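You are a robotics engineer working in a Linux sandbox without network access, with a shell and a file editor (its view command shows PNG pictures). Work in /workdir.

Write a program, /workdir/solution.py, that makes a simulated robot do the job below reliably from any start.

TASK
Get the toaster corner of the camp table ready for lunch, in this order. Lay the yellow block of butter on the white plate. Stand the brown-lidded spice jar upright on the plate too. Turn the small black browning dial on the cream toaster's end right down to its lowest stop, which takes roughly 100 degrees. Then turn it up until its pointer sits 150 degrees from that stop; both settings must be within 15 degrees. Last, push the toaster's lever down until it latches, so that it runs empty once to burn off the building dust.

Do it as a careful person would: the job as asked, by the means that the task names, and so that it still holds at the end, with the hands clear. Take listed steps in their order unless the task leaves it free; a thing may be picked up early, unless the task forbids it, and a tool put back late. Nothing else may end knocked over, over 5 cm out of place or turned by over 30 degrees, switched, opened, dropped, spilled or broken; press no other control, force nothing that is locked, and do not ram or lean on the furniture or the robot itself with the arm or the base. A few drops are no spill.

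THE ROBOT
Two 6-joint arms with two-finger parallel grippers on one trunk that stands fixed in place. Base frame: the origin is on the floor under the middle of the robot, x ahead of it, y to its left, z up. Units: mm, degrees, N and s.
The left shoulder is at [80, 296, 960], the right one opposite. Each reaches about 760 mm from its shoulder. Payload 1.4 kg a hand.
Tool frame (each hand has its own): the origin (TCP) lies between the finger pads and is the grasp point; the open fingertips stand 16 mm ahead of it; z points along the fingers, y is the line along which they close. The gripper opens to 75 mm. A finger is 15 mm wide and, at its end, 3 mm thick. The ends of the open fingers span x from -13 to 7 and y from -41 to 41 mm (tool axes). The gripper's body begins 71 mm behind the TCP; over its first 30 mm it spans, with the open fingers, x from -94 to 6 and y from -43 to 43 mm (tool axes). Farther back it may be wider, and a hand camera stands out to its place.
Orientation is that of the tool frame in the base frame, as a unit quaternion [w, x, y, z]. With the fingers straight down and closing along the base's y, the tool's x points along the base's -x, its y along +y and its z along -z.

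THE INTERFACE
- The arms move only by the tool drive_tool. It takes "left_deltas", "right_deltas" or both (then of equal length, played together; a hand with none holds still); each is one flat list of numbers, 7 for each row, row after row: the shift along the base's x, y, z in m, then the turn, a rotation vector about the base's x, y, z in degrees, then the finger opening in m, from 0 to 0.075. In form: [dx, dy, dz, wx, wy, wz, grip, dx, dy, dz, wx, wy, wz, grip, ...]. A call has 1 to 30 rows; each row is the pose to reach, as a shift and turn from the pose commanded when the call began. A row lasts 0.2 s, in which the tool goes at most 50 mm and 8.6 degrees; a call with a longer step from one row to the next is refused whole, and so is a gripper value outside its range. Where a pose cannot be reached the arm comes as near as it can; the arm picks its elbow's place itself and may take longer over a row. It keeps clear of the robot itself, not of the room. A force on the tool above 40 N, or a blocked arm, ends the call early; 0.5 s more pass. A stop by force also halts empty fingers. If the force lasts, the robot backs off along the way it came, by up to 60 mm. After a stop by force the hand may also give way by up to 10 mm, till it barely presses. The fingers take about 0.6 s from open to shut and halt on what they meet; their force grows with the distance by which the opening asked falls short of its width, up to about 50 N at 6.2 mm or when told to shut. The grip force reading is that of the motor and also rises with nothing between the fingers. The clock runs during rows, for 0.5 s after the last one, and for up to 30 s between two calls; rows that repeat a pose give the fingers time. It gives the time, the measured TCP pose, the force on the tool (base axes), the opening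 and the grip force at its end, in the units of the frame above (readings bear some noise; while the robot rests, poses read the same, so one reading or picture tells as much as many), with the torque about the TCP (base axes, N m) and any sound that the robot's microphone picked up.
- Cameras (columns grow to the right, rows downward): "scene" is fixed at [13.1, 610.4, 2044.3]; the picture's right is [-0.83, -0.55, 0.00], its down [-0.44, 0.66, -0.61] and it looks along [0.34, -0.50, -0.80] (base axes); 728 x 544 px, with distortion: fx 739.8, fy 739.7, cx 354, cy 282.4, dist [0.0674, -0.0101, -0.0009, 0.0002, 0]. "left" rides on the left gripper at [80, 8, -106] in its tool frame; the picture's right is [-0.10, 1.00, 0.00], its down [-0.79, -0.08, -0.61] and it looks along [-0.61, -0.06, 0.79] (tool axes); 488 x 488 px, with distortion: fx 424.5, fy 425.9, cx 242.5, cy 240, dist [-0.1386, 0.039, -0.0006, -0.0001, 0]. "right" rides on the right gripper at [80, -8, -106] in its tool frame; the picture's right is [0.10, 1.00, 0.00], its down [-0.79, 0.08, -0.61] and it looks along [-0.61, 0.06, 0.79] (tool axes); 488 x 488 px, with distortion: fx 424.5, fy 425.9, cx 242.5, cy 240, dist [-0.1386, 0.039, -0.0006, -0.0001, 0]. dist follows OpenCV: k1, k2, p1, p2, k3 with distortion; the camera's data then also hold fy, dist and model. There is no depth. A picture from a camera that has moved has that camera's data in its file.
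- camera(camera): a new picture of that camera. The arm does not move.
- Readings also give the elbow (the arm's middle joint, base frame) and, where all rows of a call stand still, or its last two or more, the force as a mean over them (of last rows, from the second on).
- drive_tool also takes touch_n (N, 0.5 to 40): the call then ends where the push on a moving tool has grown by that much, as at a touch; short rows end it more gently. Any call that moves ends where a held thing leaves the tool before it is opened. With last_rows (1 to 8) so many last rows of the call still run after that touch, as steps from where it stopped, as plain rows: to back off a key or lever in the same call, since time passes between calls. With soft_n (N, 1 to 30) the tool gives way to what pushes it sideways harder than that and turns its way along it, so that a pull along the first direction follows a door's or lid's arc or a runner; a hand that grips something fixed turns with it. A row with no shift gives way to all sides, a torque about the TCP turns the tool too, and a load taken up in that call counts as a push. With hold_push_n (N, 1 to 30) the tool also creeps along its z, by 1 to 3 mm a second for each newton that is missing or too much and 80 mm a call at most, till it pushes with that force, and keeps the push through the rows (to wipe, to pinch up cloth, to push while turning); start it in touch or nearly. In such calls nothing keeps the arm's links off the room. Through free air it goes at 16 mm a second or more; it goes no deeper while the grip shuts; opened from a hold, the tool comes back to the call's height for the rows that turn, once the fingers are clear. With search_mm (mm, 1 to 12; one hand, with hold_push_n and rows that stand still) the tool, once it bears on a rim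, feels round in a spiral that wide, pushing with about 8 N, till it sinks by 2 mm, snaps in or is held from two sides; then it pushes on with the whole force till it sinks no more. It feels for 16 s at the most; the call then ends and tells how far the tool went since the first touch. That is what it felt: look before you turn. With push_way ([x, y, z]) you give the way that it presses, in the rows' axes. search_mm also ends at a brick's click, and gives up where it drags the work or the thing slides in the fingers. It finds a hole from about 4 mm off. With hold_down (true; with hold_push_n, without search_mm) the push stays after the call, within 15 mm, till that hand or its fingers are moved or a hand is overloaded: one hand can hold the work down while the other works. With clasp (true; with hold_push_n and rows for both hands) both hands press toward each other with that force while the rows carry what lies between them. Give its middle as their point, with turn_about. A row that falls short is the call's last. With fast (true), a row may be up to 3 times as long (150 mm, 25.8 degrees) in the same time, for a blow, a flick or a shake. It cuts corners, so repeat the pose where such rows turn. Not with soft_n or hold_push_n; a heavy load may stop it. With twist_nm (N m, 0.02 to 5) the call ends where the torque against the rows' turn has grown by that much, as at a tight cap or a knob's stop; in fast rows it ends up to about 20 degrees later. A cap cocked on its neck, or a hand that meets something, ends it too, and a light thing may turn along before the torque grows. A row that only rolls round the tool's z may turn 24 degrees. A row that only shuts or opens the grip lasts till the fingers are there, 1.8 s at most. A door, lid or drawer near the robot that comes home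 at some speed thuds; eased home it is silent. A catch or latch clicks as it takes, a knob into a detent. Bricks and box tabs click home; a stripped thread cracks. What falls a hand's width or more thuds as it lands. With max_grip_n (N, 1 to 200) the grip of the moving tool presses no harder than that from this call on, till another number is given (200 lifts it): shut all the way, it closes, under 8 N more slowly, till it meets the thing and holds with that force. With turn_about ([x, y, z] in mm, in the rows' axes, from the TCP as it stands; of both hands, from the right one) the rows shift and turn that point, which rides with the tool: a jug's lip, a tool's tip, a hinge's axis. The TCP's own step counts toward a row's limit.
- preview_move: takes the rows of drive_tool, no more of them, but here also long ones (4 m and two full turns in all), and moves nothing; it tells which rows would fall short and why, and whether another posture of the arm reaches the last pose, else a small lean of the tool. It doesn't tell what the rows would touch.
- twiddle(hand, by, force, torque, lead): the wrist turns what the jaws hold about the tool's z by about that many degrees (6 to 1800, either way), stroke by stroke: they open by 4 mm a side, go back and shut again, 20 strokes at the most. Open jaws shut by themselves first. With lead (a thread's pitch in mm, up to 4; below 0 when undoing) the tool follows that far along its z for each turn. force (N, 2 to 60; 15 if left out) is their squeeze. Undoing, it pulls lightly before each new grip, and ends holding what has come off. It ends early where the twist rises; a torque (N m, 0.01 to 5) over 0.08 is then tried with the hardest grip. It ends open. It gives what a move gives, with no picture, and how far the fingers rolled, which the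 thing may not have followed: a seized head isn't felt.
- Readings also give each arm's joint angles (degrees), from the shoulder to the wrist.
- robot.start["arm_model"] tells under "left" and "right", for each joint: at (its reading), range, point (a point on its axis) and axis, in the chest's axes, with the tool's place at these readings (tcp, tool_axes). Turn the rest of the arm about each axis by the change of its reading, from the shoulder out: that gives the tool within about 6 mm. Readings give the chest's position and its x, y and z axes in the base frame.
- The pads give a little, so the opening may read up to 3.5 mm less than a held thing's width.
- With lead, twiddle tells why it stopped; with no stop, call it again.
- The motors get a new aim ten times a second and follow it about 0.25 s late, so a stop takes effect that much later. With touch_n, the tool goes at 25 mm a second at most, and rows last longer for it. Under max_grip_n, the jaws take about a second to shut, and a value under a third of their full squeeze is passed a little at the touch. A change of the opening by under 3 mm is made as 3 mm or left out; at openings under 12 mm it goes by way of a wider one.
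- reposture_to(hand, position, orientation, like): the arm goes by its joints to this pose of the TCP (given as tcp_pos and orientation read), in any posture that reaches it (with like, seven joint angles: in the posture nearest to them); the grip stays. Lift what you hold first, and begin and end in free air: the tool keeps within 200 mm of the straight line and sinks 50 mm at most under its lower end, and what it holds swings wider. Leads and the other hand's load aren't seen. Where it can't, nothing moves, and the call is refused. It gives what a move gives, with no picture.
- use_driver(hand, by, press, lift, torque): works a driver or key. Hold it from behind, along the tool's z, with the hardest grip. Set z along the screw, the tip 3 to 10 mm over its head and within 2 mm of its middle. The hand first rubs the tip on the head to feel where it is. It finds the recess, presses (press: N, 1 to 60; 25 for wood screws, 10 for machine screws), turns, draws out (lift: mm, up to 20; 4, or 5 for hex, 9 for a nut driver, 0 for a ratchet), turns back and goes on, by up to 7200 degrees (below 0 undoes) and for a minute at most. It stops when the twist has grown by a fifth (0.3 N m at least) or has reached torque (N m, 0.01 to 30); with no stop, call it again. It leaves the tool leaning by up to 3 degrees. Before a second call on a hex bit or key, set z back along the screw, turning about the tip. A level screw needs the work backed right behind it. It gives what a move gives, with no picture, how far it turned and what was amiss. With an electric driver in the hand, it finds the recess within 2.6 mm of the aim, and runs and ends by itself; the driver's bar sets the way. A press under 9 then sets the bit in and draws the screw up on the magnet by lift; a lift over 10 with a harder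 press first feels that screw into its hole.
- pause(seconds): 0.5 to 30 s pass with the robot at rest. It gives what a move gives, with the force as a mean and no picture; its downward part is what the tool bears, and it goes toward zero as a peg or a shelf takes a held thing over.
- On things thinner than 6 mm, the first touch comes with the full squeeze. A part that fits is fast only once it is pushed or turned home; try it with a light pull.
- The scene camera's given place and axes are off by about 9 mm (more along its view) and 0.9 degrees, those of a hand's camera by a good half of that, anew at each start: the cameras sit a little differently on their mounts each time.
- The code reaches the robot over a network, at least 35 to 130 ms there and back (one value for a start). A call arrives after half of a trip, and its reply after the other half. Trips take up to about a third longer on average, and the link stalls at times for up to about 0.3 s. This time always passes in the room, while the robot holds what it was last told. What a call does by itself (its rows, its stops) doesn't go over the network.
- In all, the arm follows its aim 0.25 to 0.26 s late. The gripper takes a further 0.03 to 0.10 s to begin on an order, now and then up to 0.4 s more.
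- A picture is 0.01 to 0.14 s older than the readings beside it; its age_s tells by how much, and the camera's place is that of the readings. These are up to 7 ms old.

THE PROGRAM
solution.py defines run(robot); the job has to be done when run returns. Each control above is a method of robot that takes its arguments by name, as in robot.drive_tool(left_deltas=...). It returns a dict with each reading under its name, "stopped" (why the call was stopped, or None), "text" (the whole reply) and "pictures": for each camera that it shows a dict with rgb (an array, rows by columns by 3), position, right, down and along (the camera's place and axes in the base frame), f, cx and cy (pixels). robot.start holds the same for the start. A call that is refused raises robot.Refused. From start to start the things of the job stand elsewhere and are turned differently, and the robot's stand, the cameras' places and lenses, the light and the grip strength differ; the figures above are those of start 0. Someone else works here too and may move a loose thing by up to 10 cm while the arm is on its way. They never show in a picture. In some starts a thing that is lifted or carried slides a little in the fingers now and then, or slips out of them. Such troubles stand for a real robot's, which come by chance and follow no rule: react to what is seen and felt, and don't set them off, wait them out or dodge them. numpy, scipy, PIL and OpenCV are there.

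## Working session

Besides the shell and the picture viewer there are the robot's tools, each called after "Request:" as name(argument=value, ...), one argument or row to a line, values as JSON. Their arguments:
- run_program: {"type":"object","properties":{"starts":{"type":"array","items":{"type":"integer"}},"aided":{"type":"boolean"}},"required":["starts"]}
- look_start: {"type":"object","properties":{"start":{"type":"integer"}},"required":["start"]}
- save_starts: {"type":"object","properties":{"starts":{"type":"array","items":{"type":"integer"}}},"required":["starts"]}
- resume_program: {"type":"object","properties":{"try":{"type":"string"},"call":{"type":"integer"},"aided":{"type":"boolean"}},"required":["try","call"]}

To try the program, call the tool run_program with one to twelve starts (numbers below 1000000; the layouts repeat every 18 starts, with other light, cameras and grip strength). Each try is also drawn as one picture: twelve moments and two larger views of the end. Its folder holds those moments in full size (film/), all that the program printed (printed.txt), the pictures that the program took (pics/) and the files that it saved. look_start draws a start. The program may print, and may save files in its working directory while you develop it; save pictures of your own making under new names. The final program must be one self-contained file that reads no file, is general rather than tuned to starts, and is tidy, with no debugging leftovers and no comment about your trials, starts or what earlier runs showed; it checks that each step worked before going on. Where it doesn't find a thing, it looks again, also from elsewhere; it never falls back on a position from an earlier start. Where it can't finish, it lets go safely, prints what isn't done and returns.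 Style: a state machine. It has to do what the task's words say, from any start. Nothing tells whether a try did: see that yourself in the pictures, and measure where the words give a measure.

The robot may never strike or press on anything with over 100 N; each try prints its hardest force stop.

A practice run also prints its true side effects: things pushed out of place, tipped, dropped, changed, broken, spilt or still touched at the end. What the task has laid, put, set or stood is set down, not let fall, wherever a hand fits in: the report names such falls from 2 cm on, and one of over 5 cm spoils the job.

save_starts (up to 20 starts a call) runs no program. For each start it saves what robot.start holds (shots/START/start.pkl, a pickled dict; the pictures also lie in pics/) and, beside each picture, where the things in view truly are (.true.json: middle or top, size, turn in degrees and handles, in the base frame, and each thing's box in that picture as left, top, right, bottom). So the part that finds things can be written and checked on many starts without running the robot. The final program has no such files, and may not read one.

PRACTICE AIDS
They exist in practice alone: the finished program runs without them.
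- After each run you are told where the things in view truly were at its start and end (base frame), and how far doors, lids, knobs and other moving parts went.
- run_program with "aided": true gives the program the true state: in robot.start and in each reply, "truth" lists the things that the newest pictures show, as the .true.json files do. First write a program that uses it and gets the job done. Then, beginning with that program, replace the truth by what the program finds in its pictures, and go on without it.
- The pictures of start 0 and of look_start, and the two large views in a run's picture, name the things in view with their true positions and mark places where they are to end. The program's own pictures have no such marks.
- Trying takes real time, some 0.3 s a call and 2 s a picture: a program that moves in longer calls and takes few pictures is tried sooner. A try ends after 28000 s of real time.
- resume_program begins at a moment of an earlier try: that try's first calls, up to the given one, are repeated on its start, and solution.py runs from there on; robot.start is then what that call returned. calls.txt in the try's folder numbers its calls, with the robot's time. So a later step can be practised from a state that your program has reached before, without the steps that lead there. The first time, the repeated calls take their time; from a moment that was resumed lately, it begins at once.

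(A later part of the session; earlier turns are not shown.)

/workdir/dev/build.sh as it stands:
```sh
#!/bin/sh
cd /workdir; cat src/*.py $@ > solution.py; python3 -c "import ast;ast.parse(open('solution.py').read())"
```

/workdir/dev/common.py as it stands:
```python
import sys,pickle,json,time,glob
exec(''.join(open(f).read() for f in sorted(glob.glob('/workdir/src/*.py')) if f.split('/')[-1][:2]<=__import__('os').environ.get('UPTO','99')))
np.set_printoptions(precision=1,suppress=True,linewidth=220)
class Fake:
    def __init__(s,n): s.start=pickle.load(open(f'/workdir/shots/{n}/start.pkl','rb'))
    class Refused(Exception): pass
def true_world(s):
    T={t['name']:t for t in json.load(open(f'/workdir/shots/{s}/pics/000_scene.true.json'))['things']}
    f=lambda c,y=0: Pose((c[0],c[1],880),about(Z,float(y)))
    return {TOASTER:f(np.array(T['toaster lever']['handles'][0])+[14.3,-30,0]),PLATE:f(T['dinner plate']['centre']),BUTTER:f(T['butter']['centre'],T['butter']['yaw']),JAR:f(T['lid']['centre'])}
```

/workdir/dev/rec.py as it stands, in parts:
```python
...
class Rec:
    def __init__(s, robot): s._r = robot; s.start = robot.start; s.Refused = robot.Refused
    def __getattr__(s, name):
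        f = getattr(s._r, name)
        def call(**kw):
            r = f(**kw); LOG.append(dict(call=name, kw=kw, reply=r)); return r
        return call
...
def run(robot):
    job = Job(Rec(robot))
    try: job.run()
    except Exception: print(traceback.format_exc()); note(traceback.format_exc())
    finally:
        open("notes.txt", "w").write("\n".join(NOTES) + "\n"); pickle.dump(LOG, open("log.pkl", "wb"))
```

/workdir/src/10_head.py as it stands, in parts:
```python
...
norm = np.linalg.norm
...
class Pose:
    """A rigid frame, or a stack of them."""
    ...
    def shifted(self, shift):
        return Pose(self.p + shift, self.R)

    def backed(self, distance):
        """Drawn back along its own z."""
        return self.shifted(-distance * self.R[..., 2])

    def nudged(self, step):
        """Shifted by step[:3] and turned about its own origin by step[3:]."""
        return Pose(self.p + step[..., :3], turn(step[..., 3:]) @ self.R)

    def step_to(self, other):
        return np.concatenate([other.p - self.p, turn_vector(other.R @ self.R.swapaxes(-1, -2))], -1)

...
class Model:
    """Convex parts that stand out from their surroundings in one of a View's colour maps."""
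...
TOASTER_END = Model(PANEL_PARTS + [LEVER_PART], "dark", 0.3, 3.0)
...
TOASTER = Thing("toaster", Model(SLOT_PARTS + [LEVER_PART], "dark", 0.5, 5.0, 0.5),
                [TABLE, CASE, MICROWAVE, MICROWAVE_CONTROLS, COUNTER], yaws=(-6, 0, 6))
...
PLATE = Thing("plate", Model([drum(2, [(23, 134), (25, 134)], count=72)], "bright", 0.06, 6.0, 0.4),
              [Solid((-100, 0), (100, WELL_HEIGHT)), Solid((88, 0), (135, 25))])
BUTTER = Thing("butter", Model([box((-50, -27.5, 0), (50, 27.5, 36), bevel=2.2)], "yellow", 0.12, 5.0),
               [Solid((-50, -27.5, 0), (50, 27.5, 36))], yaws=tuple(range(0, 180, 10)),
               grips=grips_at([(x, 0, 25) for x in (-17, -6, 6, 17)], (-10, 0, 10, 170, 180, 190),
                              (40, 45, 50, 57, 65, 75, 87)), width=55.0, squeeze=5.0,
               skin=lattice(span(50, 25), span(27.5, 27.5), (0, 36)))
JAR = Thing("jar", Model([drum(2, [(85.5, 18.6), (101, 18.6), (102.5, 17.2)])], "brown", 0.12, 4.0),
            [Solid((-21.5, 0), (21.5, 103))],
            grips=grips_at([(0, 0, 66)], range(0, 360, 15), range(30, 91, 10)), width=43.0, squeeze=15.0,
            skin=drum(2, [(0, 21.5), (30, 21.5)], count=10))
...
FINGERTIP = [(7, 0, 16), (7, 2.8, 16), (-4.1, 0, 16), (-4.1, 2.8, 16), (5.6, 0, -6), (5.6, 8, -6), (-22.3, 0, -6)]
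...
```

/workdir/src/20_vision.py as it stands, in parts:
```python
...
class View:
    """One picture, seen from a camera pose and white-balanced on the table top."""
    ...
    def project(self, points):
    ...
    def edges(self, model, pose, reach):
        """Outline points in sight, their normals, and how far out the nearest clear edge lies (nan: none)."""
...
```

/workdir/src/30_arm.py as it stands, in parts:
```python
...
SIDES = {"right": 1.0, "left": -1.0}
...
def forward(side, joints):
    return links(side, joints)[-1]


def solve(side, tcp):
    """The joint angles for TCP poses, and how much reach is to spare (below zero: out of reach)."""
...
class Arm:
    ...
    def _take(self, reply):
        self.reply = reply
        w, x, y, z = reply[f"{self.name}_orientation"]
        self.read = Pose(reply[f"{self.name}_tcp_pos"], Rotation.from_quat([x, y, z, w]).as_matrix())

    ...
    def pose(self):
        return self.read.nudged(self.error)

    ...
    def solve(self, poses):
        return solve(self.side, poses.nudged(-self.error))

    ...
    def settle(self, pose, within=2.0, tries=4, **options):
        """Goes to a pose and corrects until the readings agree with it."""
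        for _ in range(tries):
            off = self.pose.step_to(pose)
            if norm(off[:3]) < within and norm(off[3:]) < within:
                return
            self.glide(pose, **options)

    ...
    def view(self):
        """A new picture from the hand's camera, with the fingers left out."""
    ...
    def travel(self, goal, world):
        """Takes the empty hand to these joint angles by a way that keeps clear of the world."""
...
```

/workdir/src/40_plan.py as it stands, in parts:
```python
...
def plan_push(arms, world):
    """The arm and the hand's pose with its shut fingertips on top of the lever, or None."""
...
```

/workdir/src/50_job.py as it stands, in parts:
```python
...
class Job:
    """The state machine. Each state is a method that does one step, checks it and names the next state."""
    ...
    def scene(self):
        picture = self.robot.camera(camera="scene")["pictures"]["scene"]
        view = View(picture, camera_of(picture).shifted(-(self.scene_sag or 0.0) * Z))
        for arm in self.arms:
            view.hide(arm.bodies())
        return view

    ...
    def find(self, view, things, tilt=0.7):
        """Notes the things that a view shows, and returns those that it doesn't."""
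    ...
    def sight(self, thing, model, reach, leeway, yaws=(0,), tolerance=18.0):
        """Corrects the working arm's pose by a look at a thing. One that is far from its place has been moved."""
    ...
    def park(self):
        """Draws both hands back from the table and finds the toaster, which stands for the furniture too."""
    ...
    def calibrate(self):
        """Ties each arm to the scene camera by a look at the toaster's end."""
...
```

```bash
cd /workdir; cat > dev/t_log.py <<'E'
exec(open('/workdir/dev/common.py').read())
L=pickle.load(open(sys.argv[1]+'/log.pkl','rb'))
for i in range(int(sys.argv[2]),int(sys.argv[3])+1):
    e=L[i-1]
    if 'aim' in e:
        h=e['arm']; s=SIDES[h]; R=e['reply']; w,x,y,z=R[h+'_orientation']
        read=Pose(R[h+'_tcp_pos'],Rotation.from_quat([x,y,z,w]).as_matrix())
        lag=read.step_to(forward(s,e['aim']))
        print(i,'lag',lag,round(norm(lag[:3])),round(norm(lag[3:]),1),'q',R[h+'_joint angles'],'dq',e['aim']-solve(s,read)[0],'T',R[h+'_ft_torque'],'F',R[h+'_wrist_force'])
    else:
        print(i,e['call'],np.array(e['kw'].get('right_deltas',e['kw'].get('left_deltas',[]))).reshape(-1,7)*[1000,1000,1000,1,1,1,1000]); print(e['reply']['text'])
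E
python3 dev/t_log.py runs/006_start9 188 198; python3 dev/t_log.py runs/006_start9 218 220; sed -n 168,175p runs/006_start9/calls.txt | cut -c1-200
```

```text
188 lag [ 0.4 -2.2  7.3  0.7 -1.1 -0.4] 8 1.3 q [31.9, 34.7, 0.0, 58.8, 26.2, 120.3, 14.5] dq [-0.2 -0.9  0.6 -0.9  0.2  0.1] T [-0.05, -0.04, -0.01] F [-6.1, -2.8, -4.6]
189 lag [-4.8 -0.5 -7.9 -0.8  1.5  0.6] 9 1.8 q [32.2, 33.5, 0.0, 65.1, 20.2, 120.2, 14.1] dq [ 0.1 -0.3  1.1  0.8 -0.5 -0.2] T [0.04, 0.02, -0.02] F [3.8, 3.1, 2.9]
190 lag [ -7.9  -4.7 -33.1  -2.6   5.3   0.3] 34 5.9 q [31.9, 33.5, 0.0, 66.5, 17.4, 120.3, 14.3] dq [-0.2  1.4  1.1  3.5 -0.7  0.3] T [-0.03, 0.01, 0.03] F [6.1, 4.3, 6.3]
191 lag [-17.3  -7.6 -48.9  -4.8   8.5   0.6] 52 9.8 q [32.2, 33.6, 0.0, 66.6, 17.6, 120.3, 14.4] dq [ 0.1  1.8  1.7  6.4 -0.7  0.2] T [0.04, -0.12, 0.05] F [1.7, -0.6, 5.2]
192 lag [-21.   -8.8 -53.9  -5.5   9.9   1.1] 59 11.4 q [31.7, 33.6, 0.0, 67.7, 18.0, 120.6, 14.2] dq [ 0.1  2.1  1.6  7.5 -1.1 -0.2] T [0.06, -0.14, 0.06] F [-2.5, -3.5, 2.8]
193 lag [-25.3  -2.3 -61.5  -5.1  10.7   2. ] 67 12.0 q [31.9, 33.6, 0.0, 69.3, 16.1, 120.9, 14.3] dq [ 0.6  2.4  2.4  7.3 -1.9  0.4] T [-0.05, -0.04, 0.01] F [2.4, 0.6, 7.0]
194 lag [-30.4  -2.  -68.7  -5.7  12.4   2.9] 75 13.9 q [31.9, 33.6, 0.0, 71.1, 14.3, 120.9, 14.4] dq [ 0.7  2.7  2.5  8.5 -2.8  0.2] T [-0.02, -0.08, 0.05] F [3.1, 0.3, 8.3]
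195 lag [-35.2  -2.3 -76.6  -6.5  13.8   3.6] 84 15.7 q [31.9, 33.6, 0.0, 72.5, 13.0, 120.7, 14.1] dq [ 0.8  3.   2.8  9.3 -3.3 -0.1] T [0.02, -0.19, -0.13] F [-0.9, -3.4, 5.5]
196 lag [-40.4  -2.8 -85.6  -6.8  15.3   3.6] 95 17.1 q [31.9, 33.6, 0.0, 74.0, 11.3, 120.5, 14.2] dq [ 1.   3.5  3.2 10.1 -3.6  0.4] T [-0.07, -0.14, 0.0] F [4.5, -1.0, 9.9]
197 drive_tool [[ -1.8  -0.3  -4.9  -0.2   0.5   0.1   0. ]
 [ -3.6  -0.6  -9.8  -0.5   1.    0.2   0. ]
 [ -5.3  -1.  -14.7  -0.7   1.4   0.3   0. ]]
time: 385.5
left_tcp_pos: [172.7, 299.3, 983.7]
left_orientation: [0.134, 0.005, 0.991, -0.004]
left_wrist_force: [0.4, -0.1, -0.9]
left_ft_torque: [0.01, 0.03, 0.01]
left_opening: 75.0
left_finger_force: 0.1
left_joint angles: [-0.2, -40.6, 0.0, 129.1, 76.2, 89.5, -0.6]
left_elbow: [-92.0, 299.0, 1159.8]
right_tcp_pos: [610.3, -50.2, 1038.5]
right_orientation: [0.576, 0.025, 0.817, -0.006]
right_wrist_force: [-3.3, -1.0, 1.6]
right_ft_torque: [-0.06, -0.01, -0.02]
right_opening: 0.0
right_finger_force: 42.2
right_joint angles: [32.0, 32.6, 0.0, 75.0, 5.9, 122.2, 14.1]
right_elbow: [197.0, -213.9, 1183.2]
right joints allow a turn about the tool's z of: [100.0, -130.0]
chest position: [-0.1, 0.1, 960.1]
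chest axes: [[1.0, 0.0, 0.0002], [0.0, 1.0, 0.0], [-0.0002, 0.0, 1.0]]
stops so far: 1
stopped in row 3 (right hand): the arm was blocked (hand on something outside); the commanded pose is now the measured one
198 lag [ 7.2 -5.7  8.5  0.4 -2.8 -2.3] 13 3.7 q [32.2, 32.5, 0.0, 74.9, 8.8, 119.6, 14.3] dq [-0.2  0.1  0.2 -3.   2.4 -0.1] T [0.1, -0.09, 0.08] F [-0.3, 0.3, 3.2]
218 lag [-17.7 -13.7 -52.2  -5.    7.9  -0.2] 57 9.4 q [32.3, 31.2, 0.0, 79.2, 4.8, 121.4, 12.7] dq [-0.2  1.4  3.4  4.5 -0.  -0. ] T [-0.03, -0.11, -0.01] F [1.5, 1.8, 8.0]
219 lag [-23.5 -13.2 -59.7  -6.1   9.3   0.2] 65 11.1 q [32.6, 31.6, 0.0, 80.3, 3.5, 121.5, 13.0] dq [ 0.2  1.7  3.7  5.7  0.1 -0.1] T [0.06, -0.19, -0.02] F [-3.1, -2.0, 9.0]
220 drive_tool [[ -1.6  -0.6  -5.1  -0.6   0.6   0.4   0. ]
 [ -3.2  -1.2 -10.3  -0.9   1.2   0.7   0. ]
 [ -4.7  -2.1 -15.2  -1.3   1.7   0.7   0. ]]
time: 432.4
left_tcp_pos: [172.7, 299.3, 983.7]
left_orientation: [0.134, 0.005, 0.991, -0.004]
left_wrist_force: [1.1, -0.4, 0.2]
left_ft_torque: [0.01, 0.0, 0.04]
left_opening: 75.0
left_finger_force: 0.1
left_joint angles: [-0.2, -40.6, 0.0, 129.1, 76.2, 89.5, -0.6]
left_elbow: [-92.0, 298.9, 1160.0]
right_tcp_pos: [610.7, -45.0, 1049.3]
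right_orientation: [0.612, 0.033, 0.79, 0.01]
right_wrist_force: [-0.9, -0.7, 1.4]
right_ft_torque: [-0.01, -0.12, -0.09]
right_opening: 0.0
right_finger_force: 39.9
right_joint angles: [32.6, 30.7, 0.0, 80.2, -3.6, 122.9, 13.0]
right_elbow: [190.1, -216.9, 1187.1]
right joints allow a turn about the tool's z of: [100.0, -130.0]
chest position: [0.0, 0.1, 960.1]
chest axes: [[1.0, 0.0, 0.0], [0.0, 1.0, 0.0], [0.0, 0.0, 1.0]]
stops so far: 2
stopped in row 3 (right hand): the arm was blocked (hand on something outside); the commanded pose is now the measured one
168 317.5 s drive_tool
169 324.1 s drive_tool
170 325.6 s drive_tool
171 325.7 s camera
172 332.7 s drive_tool
173 339.4 s drive_tool
174 339.5 s camera
175 340.6 s drive_tool
```

View /workdir/runs/006_start9/film.png

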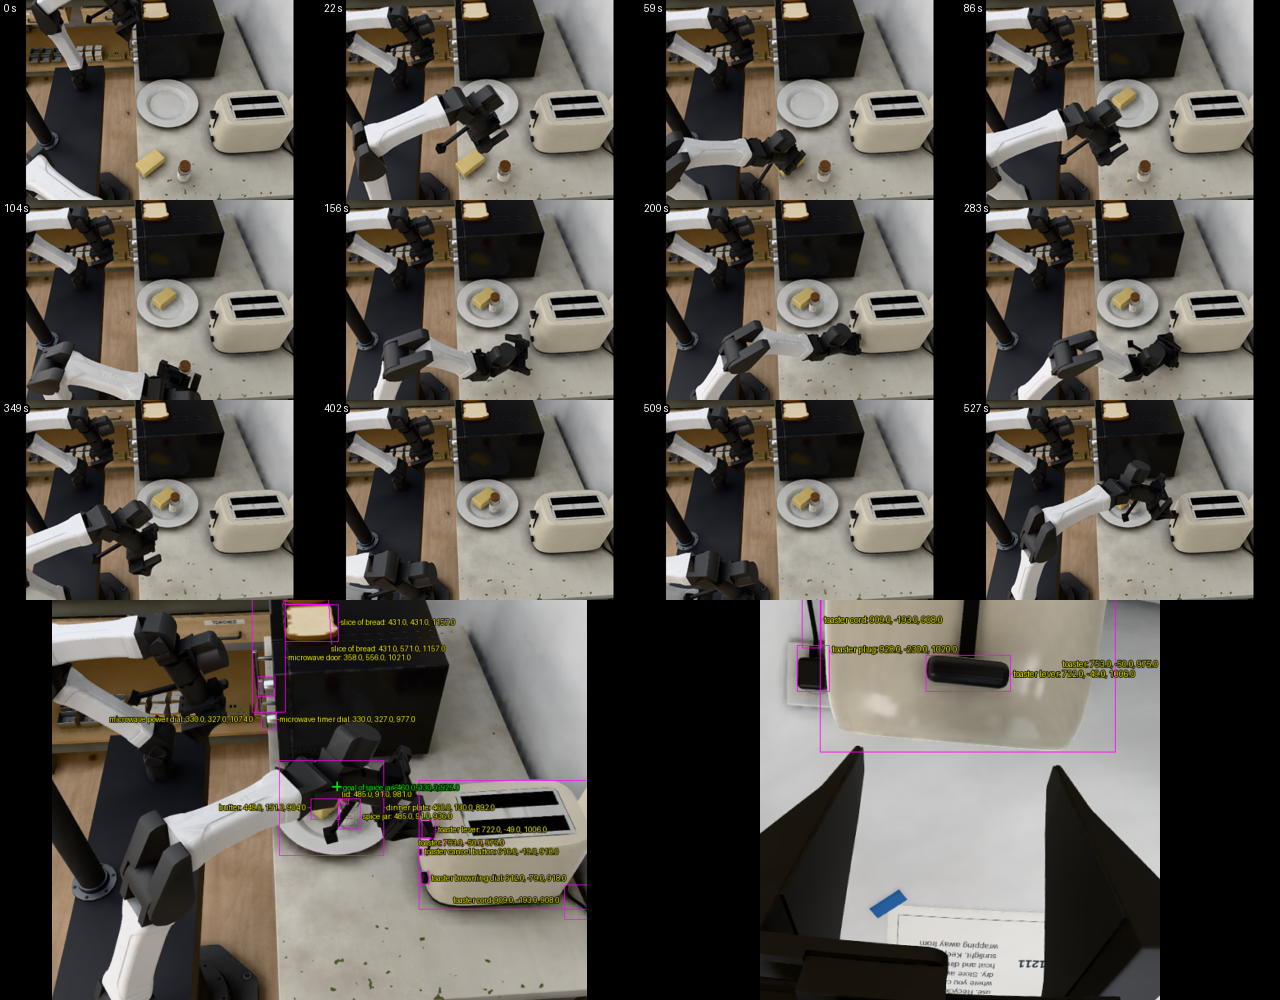

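```bash
cd /workdir; python3 - <<'E'
import re
s=open('dev/rec.py').read()
s=s.replace('''    def __init__(s, robot): s._r = robot; s.start = robot.start; s.Refused = robot.Refused
''','''    def __init__(s, robot):
        s._r = robot; s.start = robot.start; s.Refused = robot.Refused
        if "left" not in (s.start.get("pictures") or {}) or "left_opening" not in s.start:
            s.start = dict(robot.pause(seconds=0.5)); s.start["pictures"] = {h: robot.camera(camera=h)["pictures"][h] for h in SIDES}
''')
s=s.replace('''    try: job.run()
''','''    try: globals().get("experiment", Job.run)(job)
''')
open('dev/rec.py','w').write(s)
E
cat > dev/x_lever1.py <<'E'

def raw(arm, rows, **k):
    rows = np.atleast_2d(rows); rows = np.c_[rows[:, :3] / 1000, rows[:, 3:], np.full(len(rows), arm.opening / 1000)]
    arm._take(arm.robot.drive_tool(**{f"{arm.name}_deltas": rows.ravel().tolist()}, **k)); R = arm.reply
    extra = [l for l in R["text"].split("\n") if not l.startswith(("left", "right", "chest", "time", "stops"))]
    print("t", R["time"], "tip", arm.pose([FINGERTIP[0]])[0], "pitch", round(np.degrees(np.arcsin(-arm.pose.R[2, 2])), 1), "F", R[arm.name + "_wrist_force"], *extra)
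def to_lever(job):
    job.park(); job.calibrate(); job.find(job.scene(), (PLATE, BUTTER, JAR))
    arm, hand = plan_push(job.arms, job.world); job.arm = arm
    arm.travel(arm.solve(hand.shifted(12 * Z).backed(60))[0], job.world)
    job.sight(TOASTER, TOASTER_END, 35, (20, 20, 12, .3, .3, .3), tolerance=25.0)
    arm.settle(hand.shifted(10 * Z).backed(25), within=3.0)
    job.sight(TOASTER, TOASTER_END, 12, (8, 8, 8, .3, .3, .3))
    arm.opening = 0.0
    arm.settle(hand.shifted(8 * Z), within=3, pace=8.0, max_grip_n=200)
    print("tip wanted", hand([FINGERTIP[0]])[0], "pitch", np.degrees(np.arcsin(-hand.R[2, 2])))
    return arm, hand
def experiment(job):
    arm, hand = to_lever(job)
    for n in (6, 8, 10, 10, 12, 12, 14, 14, 16, 16):
        off = arm.pose.step_to(hand); off[2] = 0
        raw(arm, np.linspace(off / 6, off, 6), hold_push_n=n, push_way=[0, 0, -1])
        if arm.reply["stopped"] or "click" in arm.reply["text"]: break
    raw(arm, np.zeros((3, 6)))
    arm.view()
E
dev/build.sh dev/rec.py dev/x_lever1.py
```

```text
(no output)
```

Request:
resume_program(
  try="006_start9",
  call=170,
)

```text
start 9: the program ran to its end; ended at 374 s after 20 calls; force stops 0; side effects: none; picture: runs/007_start9/film.png
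truly, at the start (base frame, mm): butter middle [366.0, -152.0, 898.0], turned 36.0 degrees; dinner plate middle [460.0, 130.0, 892.0], turned 180.0 degrees; spice jar middle [482.0, -211.0, 930.0], turned -28.0 degrees; toaster browning dial middle [612.0, -80.0, 918.0], turned to 100.0 degrees (shut 0.0, open 250.0); toaster lever middle [721.0, -50.0, 1006.0], slid to -0.0 (shut 0.0, open 76.0); microwave power dial middle [330.0, 327.0, 1074.0], turned to 180.0 degrees (shut 0.0, open 180.0); microwave timer dial middle [330.0, 327.0, 977.0], turned to 0.0 degrees (shut 0.0, open 300.0); slice of bread middle [431.0, 431.0, 1157.0]; microwave door middle [358.0, 556.0, 1021.0], turned to 0.0 degrees (shut 0.0, open 100.0); slice of bread middle [431.0, 571.0, 1157.0]; lid middle [482.0, -211.0, 974.0], turned -28.0 degrees; green hand towel middle [639.0, -572.0, 913.0], its own corners [[768.0, -399.0, 913.0], [526.0, -396.0, 913.0], [517.0, -737.0, 913.0], [760.0, -740.0, 913.0]], 100% lying open
truly, at the end (base frame, mm): butter middle [449.0, 151.0, 904.0], turned 40.0 degrees; dinner plate middle [460.0, 130.0, 892.0], turned 180.0 degrees; spice jar middle [485.0, 91.0, 936.0], turned -25.0 degrees; toaster browning dial middle [611.0, -79.0, 918.0], turned to 149.9 degrees (shut 0.0, open 250.0); toaster lever middle [721.0, -50.0, 1006.0], slid to -0.0 (shut 0.0, open 76.0); microwave timer dial middle [330.0, 327.0, 977.0], turned to 0.0 degrees (shut 0.0, open 300.0); toaster cancel button middle [615.0, -19.0, 918.0], slid to -0.0 (shut 0.0, open 2.0); microwave power dial middle [330.0, 327.0, 1074.0], turned to 180.0 degrees (shut 0.0, open 180.0); lid middle [485.0, 91.0, 981.0], turned -25.0 degrees; toaster middle [752.0, -50.0, 975.0], turned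 -90.0 degrees; microwave door middle [358.0, 556.0, 1021.0], turned to 0.0 degrees (shut 0.0, open 100.0); slice of bread middle [431.0, 431.0, 1157.0]; toaster plug middle [928.0, -230.0, 1020.0], turned -90.0 degrees; toaster cord middle [909.0, -193.0, 908.0]; slice of bread middle [431.0, 571.0, 1157.0]
truly, parts that move: toaster browning dial turns from 0 (shut) to 250 (open) degrees: 100 at the start, -0 to 149.9 on the way, 149.9 at the end; toaster lever slides from 0 (shut) to 76 (open) mm: -0 at the start, -0 to -0 on the way, -0 at the end; microwave power dial turns from 0 (shut) to 180 (open) degrees: 180 at the start, 180 to 180 on the way, 180 at the end; microwave timer dial turns from 0 (shut) to 300 (open) degrees: 0 at the start, 0 to 0 on the way, 0 at the end; microwave door turns from 0 (shut) to 100 (open) degrees: 0 at the start, 0 to 0 on the way, 0 at the end; toaster cancel button slides from 0 (shut) to 2 (open) mm: -0 at the start, -0 to -0 on the way, -0 at the end
Traceback (most recent call last):
  File "solution.py", line 1135, in run
    try: globals().get("experiment", Job.run)(job)
         ~~~~~~~~~~~~~~~~~~~~~~~~~~~~~~~~~~~~^^^^^
  File "solution.py", line 1157, in experiment
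    arm, hand = to_lever(job)
                ~~~~~~~~^^^^^
  File "solution.py", line 1151, in to_lever
    job.sight(TOASTER, TOASTER_END, 12, (8, 8, 8, .3, .3, .3))
    ~~~~~~~~~^^^^^^^^^^^^^^^^^^^^^^^^^^^^^^^^^^^^^^^^^^^^^^^^^
  File "solution.py", line 865, in sight
    raise Trouble(f"the {thing.name} is not in sight where it was")
<run_path>.Trouble: the toaster is not in sight where it was
```

```bash
cd /workdir; cut -c1-220 runs/007_start9/notes.txt; cat > dev/overlay.py <<'E'
exec(open('/workdir/dev/common.py').read())
# overlay.py RUN OUT calls... : pictures with the fitted outlines
L=pickle.load(open(sys.argv[1]+'/log.pkl','rb')); tiles=[]
for i in map(int,sys.argv[3:]):
    e=L[i-1]; pic=list(e['reply']['pictures'].values())[0]; S=2 if pic['rgb'].shape[1]<600 else 2
    im=cv2.resize(np.ascontiguousarray(pic['rgb']).astype(np.uint8),None,fx=S,fy=S,interpolation=cv2.INTER_CUBIC)
    for parts,col,con,pose,cam,hid in e.get('fits',[]):
        v=View(pic,Pose(*cam)); v.hidden=hid
        for c in cv2.findContours(cv2.resize(hid,None,fx=S,fy=S),cv2.RETR_LIST,cv2.CHAIN_APPROX_SIMPLE)[0]: cv2.polylines(im,[c],True,(0,0,255),1)
        if pose:
            m=Model(parts,col,con,3); P=Pose(*pose); pts,n,d=v.edges(m,P,3.0)
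            for q,dd in zip(v.project(P(pts)),d): cv2.circle(im,tuple(((q+0.5)*S).astype(int)),1,(0,255,0) if abs(dd)<1.5 else (255,0,0),-1)
    cv2.putText(im,str(i),(5,25),0,0.9,(255,0,255),2); tiles.append(im)
h=max(t.shape[0] for t in tiles); w=max(t.shape[1] for t in tiles); n=min(len(tiles),int(__import__('os').environ.get('COLS',2)))
M=np.zeros((h*((len(tiles)+n-1)//n),w*n,3),np.uint8)
for k,t in enumerate(tiles): M[k//n*h:k//n*h+t.shape[0],k%n*w:k%n*w+t.shape[1]]=t
f=min(1,1500/M.shape[1]); cv2.imwrite(sys.argv[2],cv2.resize(M,None,fx=f,fy=f,interpolation=cv2.INTER_AREA)[...,::-1])
E
COLS=2 python3 dev/overlay.py runs/007_start9 /tmp/o.png 9 13 18 20
```

```text
[0] == PARK
[1]  r t328 n2 at [ 174. -300.  986.] off [-2.9 -0.5 -1.7 -0.4  1.1  0.1] dq [ 0.3  1.1 -0.7  0.4  0.3  0.1] strain [-0.3 -0.3 -0.2 -0.5 -0.4 -0.1] F [-1. -3. -2.] gap 75.0 0.1
[2]  l t329 n2 at [176. 300. 986.] off [-0.7  0.3 -1.7 -0.   0.4  0.3] dq [ 0.2  0.6 -1.  -0.2  0.6  0.7] strain [ 0.2 -0.1 -0.3  0.1  0.  -0.1] F [-1. -0. -2.] gap 75.0 0.0
[3]   locate dark 3 (array([611.5, -87.6, 857.6]), -0.7, [1.0, 0.94])
[3] == CALIBRATE
[4]  r t336 n30 at [ 406. -166. 1083.] off [ 0.8  0.8  3.4  0.2 -0.5  0.6] dq [ 20.8  48.7 -54.9  -6.9  -0.4  -0.1] strain [-0.3 -0.3  0.5 -0.7 -0.2  0.4] F [-2. -1. -2.] gap 75.0 0.0
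[5]   mount right [-2.8  0.4  6.4  0.3 -0.  -0.5]
[5]   locate dark 4 (array([619.3, -85.3, 877.9]), 0.5, [1.0, 0.93])
[5]   correct right by [-11.8  -6.9  -4.1   2.5  -0.7  -1.1] error [-11.8  -6.9  -4.1   2.5  -0.7  -1.1]
[6]  r t344 n30 at [ 162. -309.  981.] off [-2.8 -2.  -2.6 -0.7  0.1 -0.9] dq [-21.1 -49.   55.2   6.4   0.3   0.4] strain [-0.3  0.4 -0.5 -0.5 -1.  -0.4] F [0. 1. 3.] gap 75.0 0.0
[8]  l t351 n33 at [ 349.   80. 1083.] off [-2.3 -0.5  2.6  0.2 -0.4 -0.3] dq [ 35.3  48.9 -55.   -6.3   0.   -0.1] strain [-0.2  0.2 -0.2 -0.3 -0.4 -0.1] F [-6.  4. -6.] gap 75.0 0.0
[9]   mount left [ 3.2  2.  -2.7  0.3 -0.1 -0.1]
[9]   locate dark 4 (array([597.2, -81.8, 864.3]), -0.9, [1.0, 0.93])
[9]   correct left by [-0.7 -6.6 -2.   0.  -4.   0.2] error [-12.6 -13.5  -2.    0.   -4.    0.2]
[11]  l t360 n33 at [163. 285. 985.] off [-1.6 -1.6 -0.8 -0.7 -0.2  0.6] dq [-35.6 -48.9  55.2   6.   -0.3   0.1] strain [-0.1  0.6 -0.2 -0.3  0.2 -0.6] F [2. 0. 3.] gap 75.0 0.1
[12]   locate bright 1 (array([454.2, 120.1, 878.9]), 1.0, [1.0, 0.99])
[12]   locate yellow 1 (array([443.4, 143.2, 882. ]), 39.8, [1.0, 0.78])
[12]   locate brown 1 (array([479.5,  86.2, 879.8]), -1.1, [1.0, 0.96])
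[14]  r t373 n58 at [ 535.  -55. 1100.] off [-0.1  1.2  2.3  0.3  0.1  0.6] dq [ 34.7  69.1 -71.1 -36.   29.3  16.5] strain [-0.3  0.3  0.2 -1.  -0.3 -0.2] F [-8. -6. -6.] gap 75.0 0.1
[15]   locate dark 4 (array([610.1, -86.4, 879.4]), -0.8, [0.41, 0.83])
[15]   correct right by [ 1.8 -1.2  0.7 -0.1  0.1  0.1] error [-10.1  -8.   -3.4   2.4  -0.6  -1. ]
[16]  r t374 n3 at [ 566.  -58. 1077.] off [ 0.9 -1.2 -1.2 -0.   0.   0. ] dq [-1.8  5.  -2.3 -3.3 -0.8 -1. ] strain [-0.1  0.1  0.2 -0.7 -0.2 -0. ] F [-11.  -8.  -7.] gap 75.0 0.1
[17]   locate dark 4 None
[17] Traceback (most recent call last):
  File "solution.py", line 1135, in run
    try: globals().get("experiment", Job.run)(job)
         ~~~~~~~~~~~~~~~~~~~~~~~~~~~~~~~~~~~~^^^^^
  File "solution.py", line 1157, in experiment
    arm, hand = to_lever(job)
                ~~~~~~~~^^^^^
  File "solution.py", line 1151, in to_lever
    job.sight(TOASTER, TOASTER_END, 12, (8, 8, 8, .3, .3, .3))
    ~~~~~~~~~^^^^^^^^^^^^^^^^^^^^^^^^^^^^^^^^^^^^^^^^^^^^^^^^^
  File "solution.py", line 865, in sight
    raise Trouble(f"the {thing.name} is not in sight where it was")
<run_path>.Trouble: the toaster is not in sight where it was
Traceback (most recent call last):
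  File "/workdir/dev/overlay.py", line 5, in <module>
    e=L[i-1]; pic=list(e['reply']['pictures'].values())[0]; S=2 if pic['rgb'].shape[1]<600 else 2
                  ~~~~~~~~~~~~~~~~~~~~~~~~~~~~~~~~~~~~~^^^
IndexError: list index out of range
```

View /tmp/o.png

```text
The path /tmp/o.png does not exist. Please provide a valid path.
```

```bash
cd /workdir; COLS=2 python3 dev/overlay.py runs/007_start9 /tmp/o.png 5 9 15 17
```

```text
(no output)
```

View /tmp/o.png

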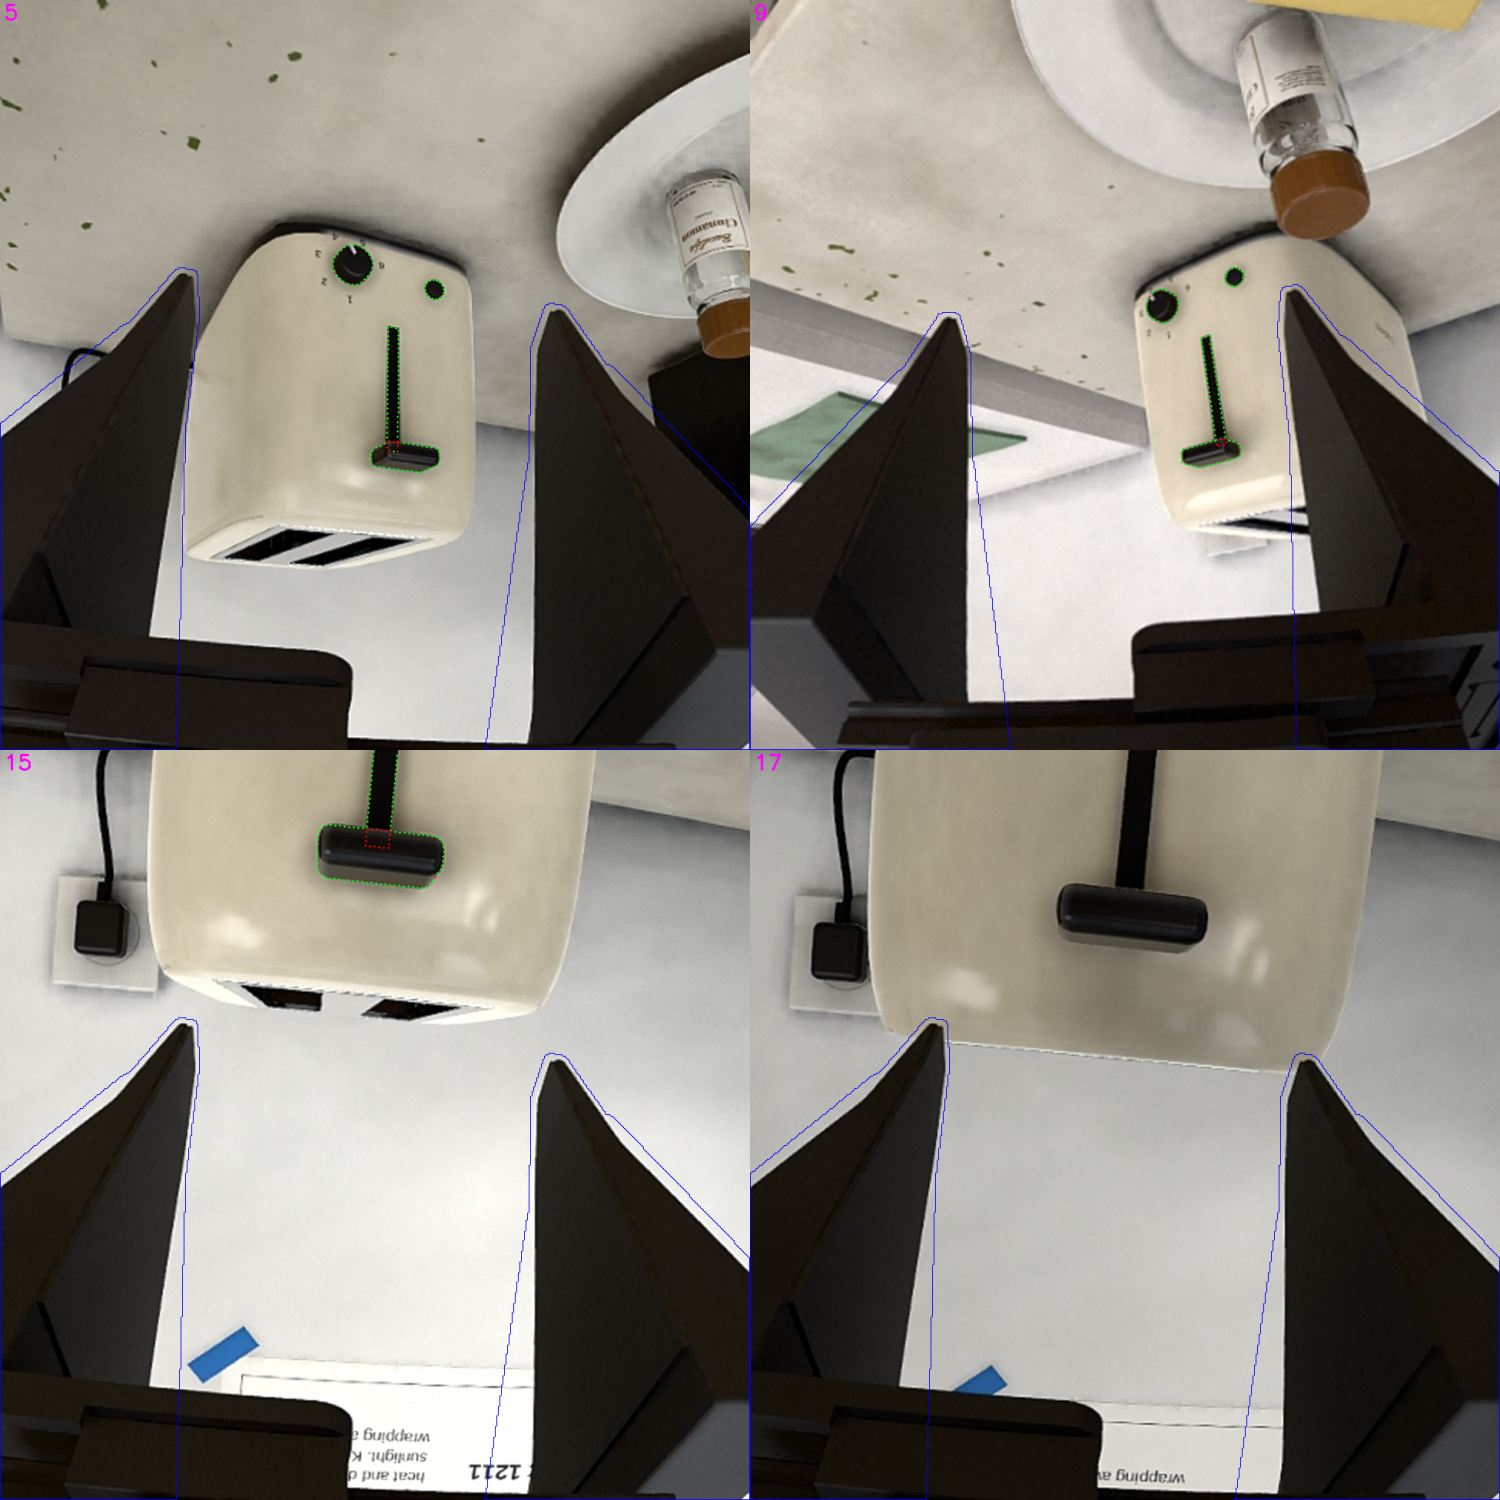

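```bash
cd /workdir; sed -i 's/job.sight(TOASTER, TOASTER_END, 35/job.sight(TOASTER, LEVER.model, 35/; s/job.sight(TOASTER, TOASTER_END, 12/job.sight(TOASTER, LEVER.model, 12/' dev/x_lever1.py; dev/build.sh dev/rec.py dev/x_lever1.py
```

```text
(no output)
```

Request:
resume_program(
  try="006_start9",
  call=170,
)

```text
start 9: the program ran to its end; ended at 375 s after 21 calls; force stops 0; side effects: none; picture: runs/008_start9/film.png
truly, at the start (base frame, mm): butter middle [366.0, -152.0, 898.0], turned 36.0 degrees; dinner plate middle [460.0, 130.0, 892.0], turned 180.0 degrees; spice jar middle [482.0, -211.0, 930.0], turned -28.0 degrees; toaster browning dial middle [612.0, -80.0, 918.0], turned to 100.0 degrees (shut 0.0, open 250.0); toaster lever middle [721.0, -50.0, 1006.0], slid to -0.0 (shut 0.0, open 76.0); microwave power dial middle [330.0, 327.0, 1074.0], turned to 180.0 degrees (shut 0.0, open 180.0); microwave timer dial middle [330.0, 327.0, 977.0], turned to 0.0 degrees (shut 0.0, open 300.0); slice of bread middle [431.0, 431.0, 1157.0]; microwave door middle [358.0, 556.0, 1021.0], turned to 0.0 degrees (shut 0.0, open 100.0); slice of bread middle [431.0, 571.0, 1157.0]; lid middle [482.0, -211.0, 974.0], turned -28.0 degrees; green hand towel middle [639.0, -572.0, 913.0], its own corners [[768.0, -399.0, 913.0], [526.0, -396.0, 913.0], [517.0, -737.0, 913.0], [760.0, -740.0, 913.0]], 100% lying open
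truly, at the end (base frame, mm): butter middle [449.0, 151.0, 904.0], turned 40.0 degrees; dinner plate middle [460.0, 130.0, 892.0], turned 180.0 degrees; spice jar middle [485.0, 91.0, 936.0], turned -25.0 degrees; toaster browning dial middle [611.0, -79.0, 918.0], turned to 149.9 degrees (shut 0.0, open 250.0); toaster lever middle [721.0, -50.0, 1006.0], slid to -0.0 (shut 0.0, open 76.0); microwave timer dial middle [330.0, 327.0, 977.0], turned to 0.0 degrees (shut 0.0, open 300.0); toaster cancel button middle [615.0, -19.0, 918.0], slid to -0.0 (shut 0.0, open 2.0); microwave power dial middle [330.0, 327.0, 1074.0], turned to 180.0 degrees (shut 0.0, open 180.0); lid middle [485.0, 91.0, 981.0], turned -25.0 degrees; toaster middle [752.0, -50.0, 975.0], turned -90.0 degrees; microwave door middle [358.0, 556.0, 1021.0], turned to 0.0 degrees (shut 0.0, open 100.0); slice of bread middle [431.0, 431.0, 1157.0]; toaster plug middle [928.0, -230.0, 1020.0], turned -90.0 degrees; toaster cord middle [909.0, -193.0, 908.0]; slice of bread middle [431.0, 571.0, 1157.0]
truly, parts that move: toaster browning dial turns from 0 (shut) to 250 (open) degrees: 100 at the start, 100 to 149.9 on the way, 149.9 at the end; toaster lever slides from 0 (shut) to 76 (open) mm: -0 at the start, -0 to -0 on the way, -0 at the end; microwave power dial turns from 0 (shut) to 180 (open) degrees: 180 at the start, 180 to 180 on the way, 180 at the end; microwave timer dial turns from 0 (shut) to 300 (open) degrees: 0 at the start, 0 to 0 on the way, 0 at the end; microwave door turns from 0 (shut) to 100 (open) degrees: 0 at the start, 0 to 0 on the way, 0 at the end; toaster cancel button slides from 0 (shut) to 2 (open) mm: -0 at the start, -0 to -0 on the way, -0 at the end
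Traceback (most recent call last):
  File "solution.py", line 1135, in run
    try: globals().get("experiment", Job.run)(job)
         ~~~~~~~~~~~~~~~~~~~~~~~~~~~~~~~~~~~~^^^^^
  File "solution.py", line 1157, in experiment
    arm, hand = to_lever(job)
                ~~~~~~~~^^^^^
  File "solution.py", line 1151, in to_lever
    job.sight(TOASTER, LEVER.model, 12, (8, 8, 8, .3, .3, .3))
    ~~~~~~~~~^^^^^^^^^^^^^^^^^^^^^^^^^^^^^^^^^^^^^^^^^^^^^^^^^
  File "solution.py", line 865, in sight
    raise Trouble(f"the {thing.name} is not in sight where it was")
<run_path>.Trouble: the toaster is not in sight where it was
```

```bash
cd /workdir; tail -n 22 runs/008_start9/notes.txt | cut -c1-220 | head -14; COLS=2 python3 dev/overlay.py runs/008_start9 /tmp/o.png 15 18
```

```text
[12]   locate yellow 1 (array([442.8, 134.9, 872. ]), 39.7, [1.0, 0.77])
[12]   locate brown 1 (array([476.5,  71.7, 877.6]), 4.2, [1.0, 0.96])
[14]  r t373 n58 at [ 533.  -73. 1096.] off [ 0.9  0.9 -1.9  0.   0.5  0.4] dq [ 34.5  69.  -70.4 -37.1  29.3  16.3] strain [-0.3  0.2 -0.1 -0.9 -0.2 -0.2] F [-6. -5. -4.] gap 75.0 0.0
[15]   locate dark 1 (array([ 606.7, -103.6,  880.3]), -0.9, [1.0, 0.88])
[15]   correct right by [ 2.7 -1.8 -0.2 -0.1  0.1  0. ] error [-11.9 -25.2  -3.1   2.4  -0.4  -1.5]
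[16]  r t374 n3 at [ 564.  -77. 1082.] off [ 0.7 -2.1  3.3 -0.1 -0.6  0. ] dq [-1.6  4.5 -2.3 -3.4 -0.8 -1.2] strain [-0.1  0.4 -0.2 -0.5 -0.4  0.2] F [-8. -5. -3.] gap 75.0 0.1
[17]  r t375 n1 at [ 563.  -74. 1076.] off [-0.3  1.2 -2.4 -0.1  0.8  0. ] dq [ 0.2  0.5 -0.5  0.6 -0.1  0.5] strain [-0.1 -0.4  1.2 -1.9 -0.2 -0.1] F [-6. -6. -5.] gap 75.0 0.0
[18]   locate dark 1 None
[18] Traceback (most recent call last):
  File "solution.py", line 1135, in run
    try: globals().get("experiment", Job.run)(job)
         ~~~~~~~~~~~~~~~~~~~~~~~~~~~~~~~~~~~~^^^^^
  File "solution.py", line 1157, in experiment
    arm, hand = to_lever(job)
```

View /tmp/o.png

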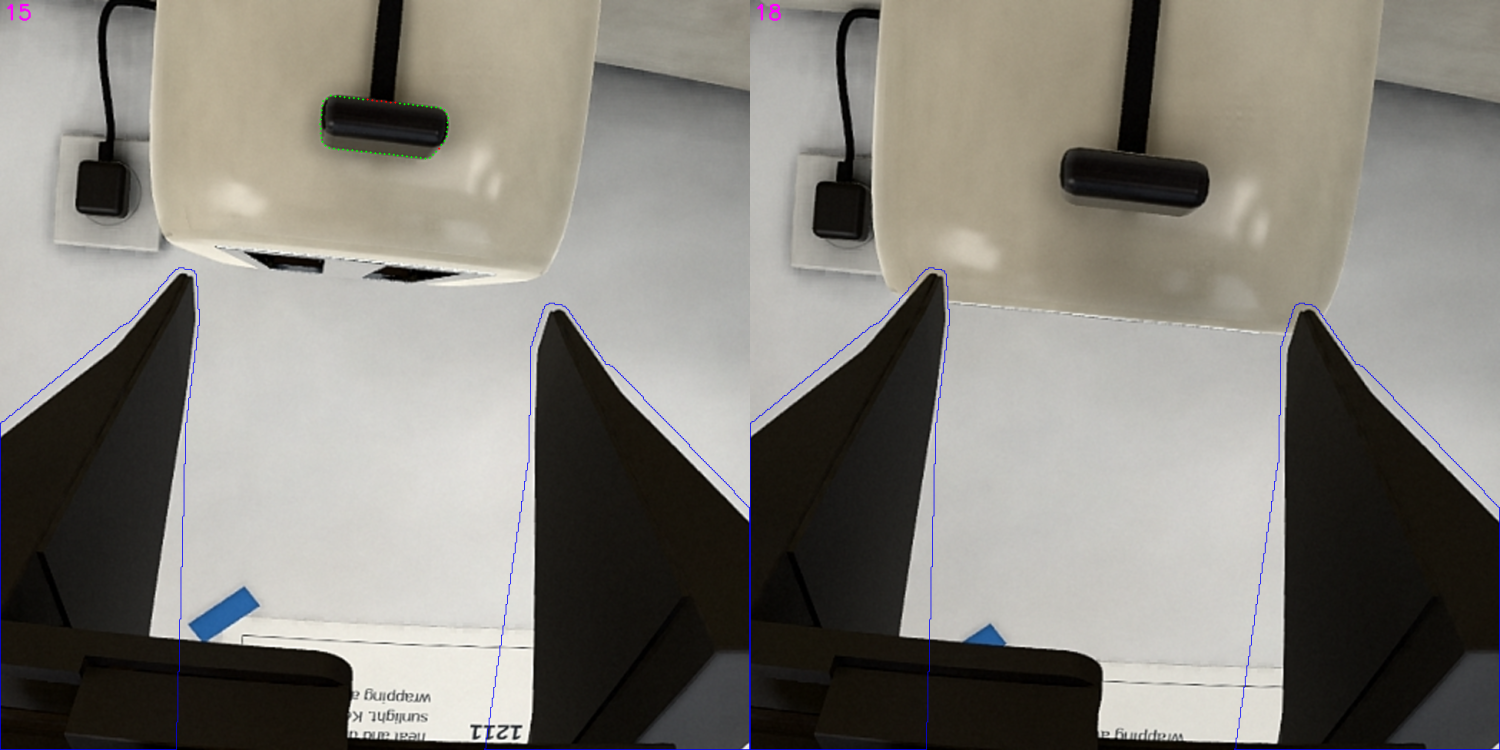

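```bash
cd /workdir; sed -i '/job.sight(TOASTER, LEVER.model, 12/d' dev/x_lever1.py; dev/build.sh dev/rec.py dev/x_lever1.py
```

```text
(no output)
```

Request:
resume_program(
  try="006_start9",
  call=170,
)

```text
start 9: the program ran to its end; ended at 392 s after 30 calls; force stops 0; side effects: toaster lever is still touched; picture: runs/009_start9/film.png
truly, at the start (base frame, mm): butter middle [366.0, -152.0, 898.0], turned 36.0 degrees; dinner plate middle [460.0, 130.0, 892.0], turned 180.0 degrees; spice jar middle [482.0, -211.0, 930.0], turned -28.0 degrees; toaster browning dial middle [612.0, -80.0, 918.0], turned to 100.0 degrees (shut 0.0, open 250.0); toaster lever middle [721.0, -50.0, 1006.0], slid to -0.0 (shut 0.0, open 76.0); microwave power dial middle [330.0, 327.0, 1074.0], turned to 180.0 degrees (shut 0.0, open 180.0); microwave timer dial middle [330.0, 327.0, 977.0], turned to 0.0 degrees (shut 0.0, open 300.0); slice of bread middle [431.0, 431.0, 1157.0]; microwave door middle [358.0, 556.0, 1021.0], turned to 0.0 degrees (shut 0.0, open 100.0); slice of bread middle [431.0, 571.0, 1157.0]; lid middle [482.0, -211.0, 974.0], turned -28.0 degrees; green hand towel middle [639.0, -572.0, 913.0], its own corners [[768.0, -399.0, 913.0], [526.0, -396.0, 913.0], [517.0, -737.0, 913.0], [760.0, -740.0, 913.0]], 100% lying open
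truly, at the end (base frame, mm): butter middle [449.0, 151.0, 904.0], turned 40.0 degrees; dinner plate middle [460.0, 130.0, 892.0], turned 180.0 degrees; spice jar middle [485.0, 91.0, 936.0], turned -25.0 degrees; toaster browning dial middle [612.0, -79.0, 918.0], turned to 149.9 degrees (shut 0.0, open 250.0); toaster lever middle [721.0, -50.0, 999.0], slid to 7.2 (shut 0.0, open 76.0); toaster cancel button middle [616.0, -19.0, 918.0], slid to -0.0 (shut 0.0, open 2.0); microwave timer dial middle [330.0, 327.0, 977.0], turned to 0.0 degrees (shut 0.0, open 300.0); toaster middle [753.0, -50.0, 975.0], turned -90.0 degrees; microwave power dial middle [330.0, 327.0, 1074.0], turned to 180.0 degrees (shut 0.0, open 180.0); lid middle [485.0, 91.0, 981.0], turned -25.0 degrees; microwave door middle [358.0, 556.0, 1021.0], turned to 0.0 degrees (shut 0.0, open 100.0); slice of bread middle [431.0, 431.0, 1157.0]; toaster plug middle [928.0, -230.0, 1020.0], turned -90.0 degrees; toaster cord middle [909.0, -193.0, 908.0]; slice of bread middle [431.0, 571.0, 1157.0]
truly, parts that move: toaster browning dial turns from 0 (shut) to 250 (open) degrees: 100 at the start, -0 to 149.9 on the way, 149.9 at the end; toaster lever slides from 0 (shut) to 76 (open) mm: -0 at the start, -0 to 41.7 on the way, 7.2 at the end; microwave power dial turns from 0 (shut) to 180 (open) degrees: 180 at the start, 180 to 180 on the way, 180 at the end; microwave timer dial turns from 0 (shut) to 300 (open) degrees: 0 at the start, 0 to 0 on the way, 0 at the end; microwave door turns from 0 (shut) to 100 (open) degrees: 0 at the start, 0 to 0 on the way, 0 at the end; toaster cancel button slides from 0 (shut) to 2 (open) mm: -0 at the start, -0 to -0 on the way, -0 at the end
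tip wanted [ 597.4  -57.4 1042. ] pitch 27.499999999999982
t 377.8 tip [ 605.6  -52.9 1042.3] pitch 25.2 F [4.9, 3.5, 3.9]
t 379.6 tip [ 603.1  -54.  1041.3] pitch 24.4 F [3.8, 2.6, 5.4]
t 381.5 tip [ 601.3  -55.5 1034. ] pitch 25.2 F [-2.4, -0.8, 2.6]
t 383.3 tip [ 600.9  -56.4 1025.5] pitch 25.9 F [-6.4, -3.1, 2.5]
t 385.1 tip [ 603.5  -55.1 1015.6] pitch 25.4 F [-1.2, -1.3, 6.4]
t 386.9 tip [ 603.8  -54.8 1007.1] pitch 25.7 F [0.1, 0.1, 9.3]
t 388.8 tip [604.8 -54.8 996.8] pitch 25.2 F [4.0, 2.2, 10.6]
t 391.1 tip [ 615.1  -51.8 1030.1] pitch 19.4 F [-3.6, -1.9, 2.7] stopped in row 6 (right hand): the arm was blocked (hand on something outside); the commanded pose is now the measured one
t 392.3 tip [ 615.1  -51.7 1030.3] pitch 19.4 F [-2.9, -2.3, 2.1]
```

```bash
cd /workdir; python3 - <<'E'
s=open('dev/x_lever1.py').read()
s=s[:s.index('def experiment')]
s+='''
STIFF = np.array([80, 80, 80, 10, 10, 10.0]) * 1000
def give(side, q):
    tips = forward(side, q[..., None, :] + 0.01 * np.eye(7, 6, -1))([FINGERTIP[0]])[..., 0, :]
    J = np.degrees((tips[..., 1:, :] - tips[..., :1, :]) / 0.01)
    return np.degrees(-J[..., 2] / STIFF)
'''
open('dev/x_base.py','w').write(s)
open('dev/x_lever2.py','w').write('''
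def experiment(job):
    arm, hand = to_lever(job)
    d = np.r_[0, 0, np.linspace(0, 76, 11)[1:], 76, 76, 76, 76, np.linspace(76, 0, 7)[1:], 0, -8]
    F = np.r_[1, 4, 4.5 + 0.125 * d[2:12], 16, 18, 18, 15, 1 + 0.1 * d[16:22], 0, 0]
    q = arm.solve(hand.shifted(-np.outer(d, Z)))[0]
    aims = q + F[:, None] * give(arm.side, q) + arm.aim - arm.joints
    print("give", give(arm.side, q)[[0, 12]] * 10, "spare", arm.solve(forward(arm.side, aims).nudged(arm.error))[1].min())
    raw(arm, forward(arm.side, arm.aim).step_to(forward(arm.side, aims)))
    arm.view()
''')
E
dev/build.sh dev/rec.py dev/x_base.py dev/x_lever2.py
```

```text
(no output)
```

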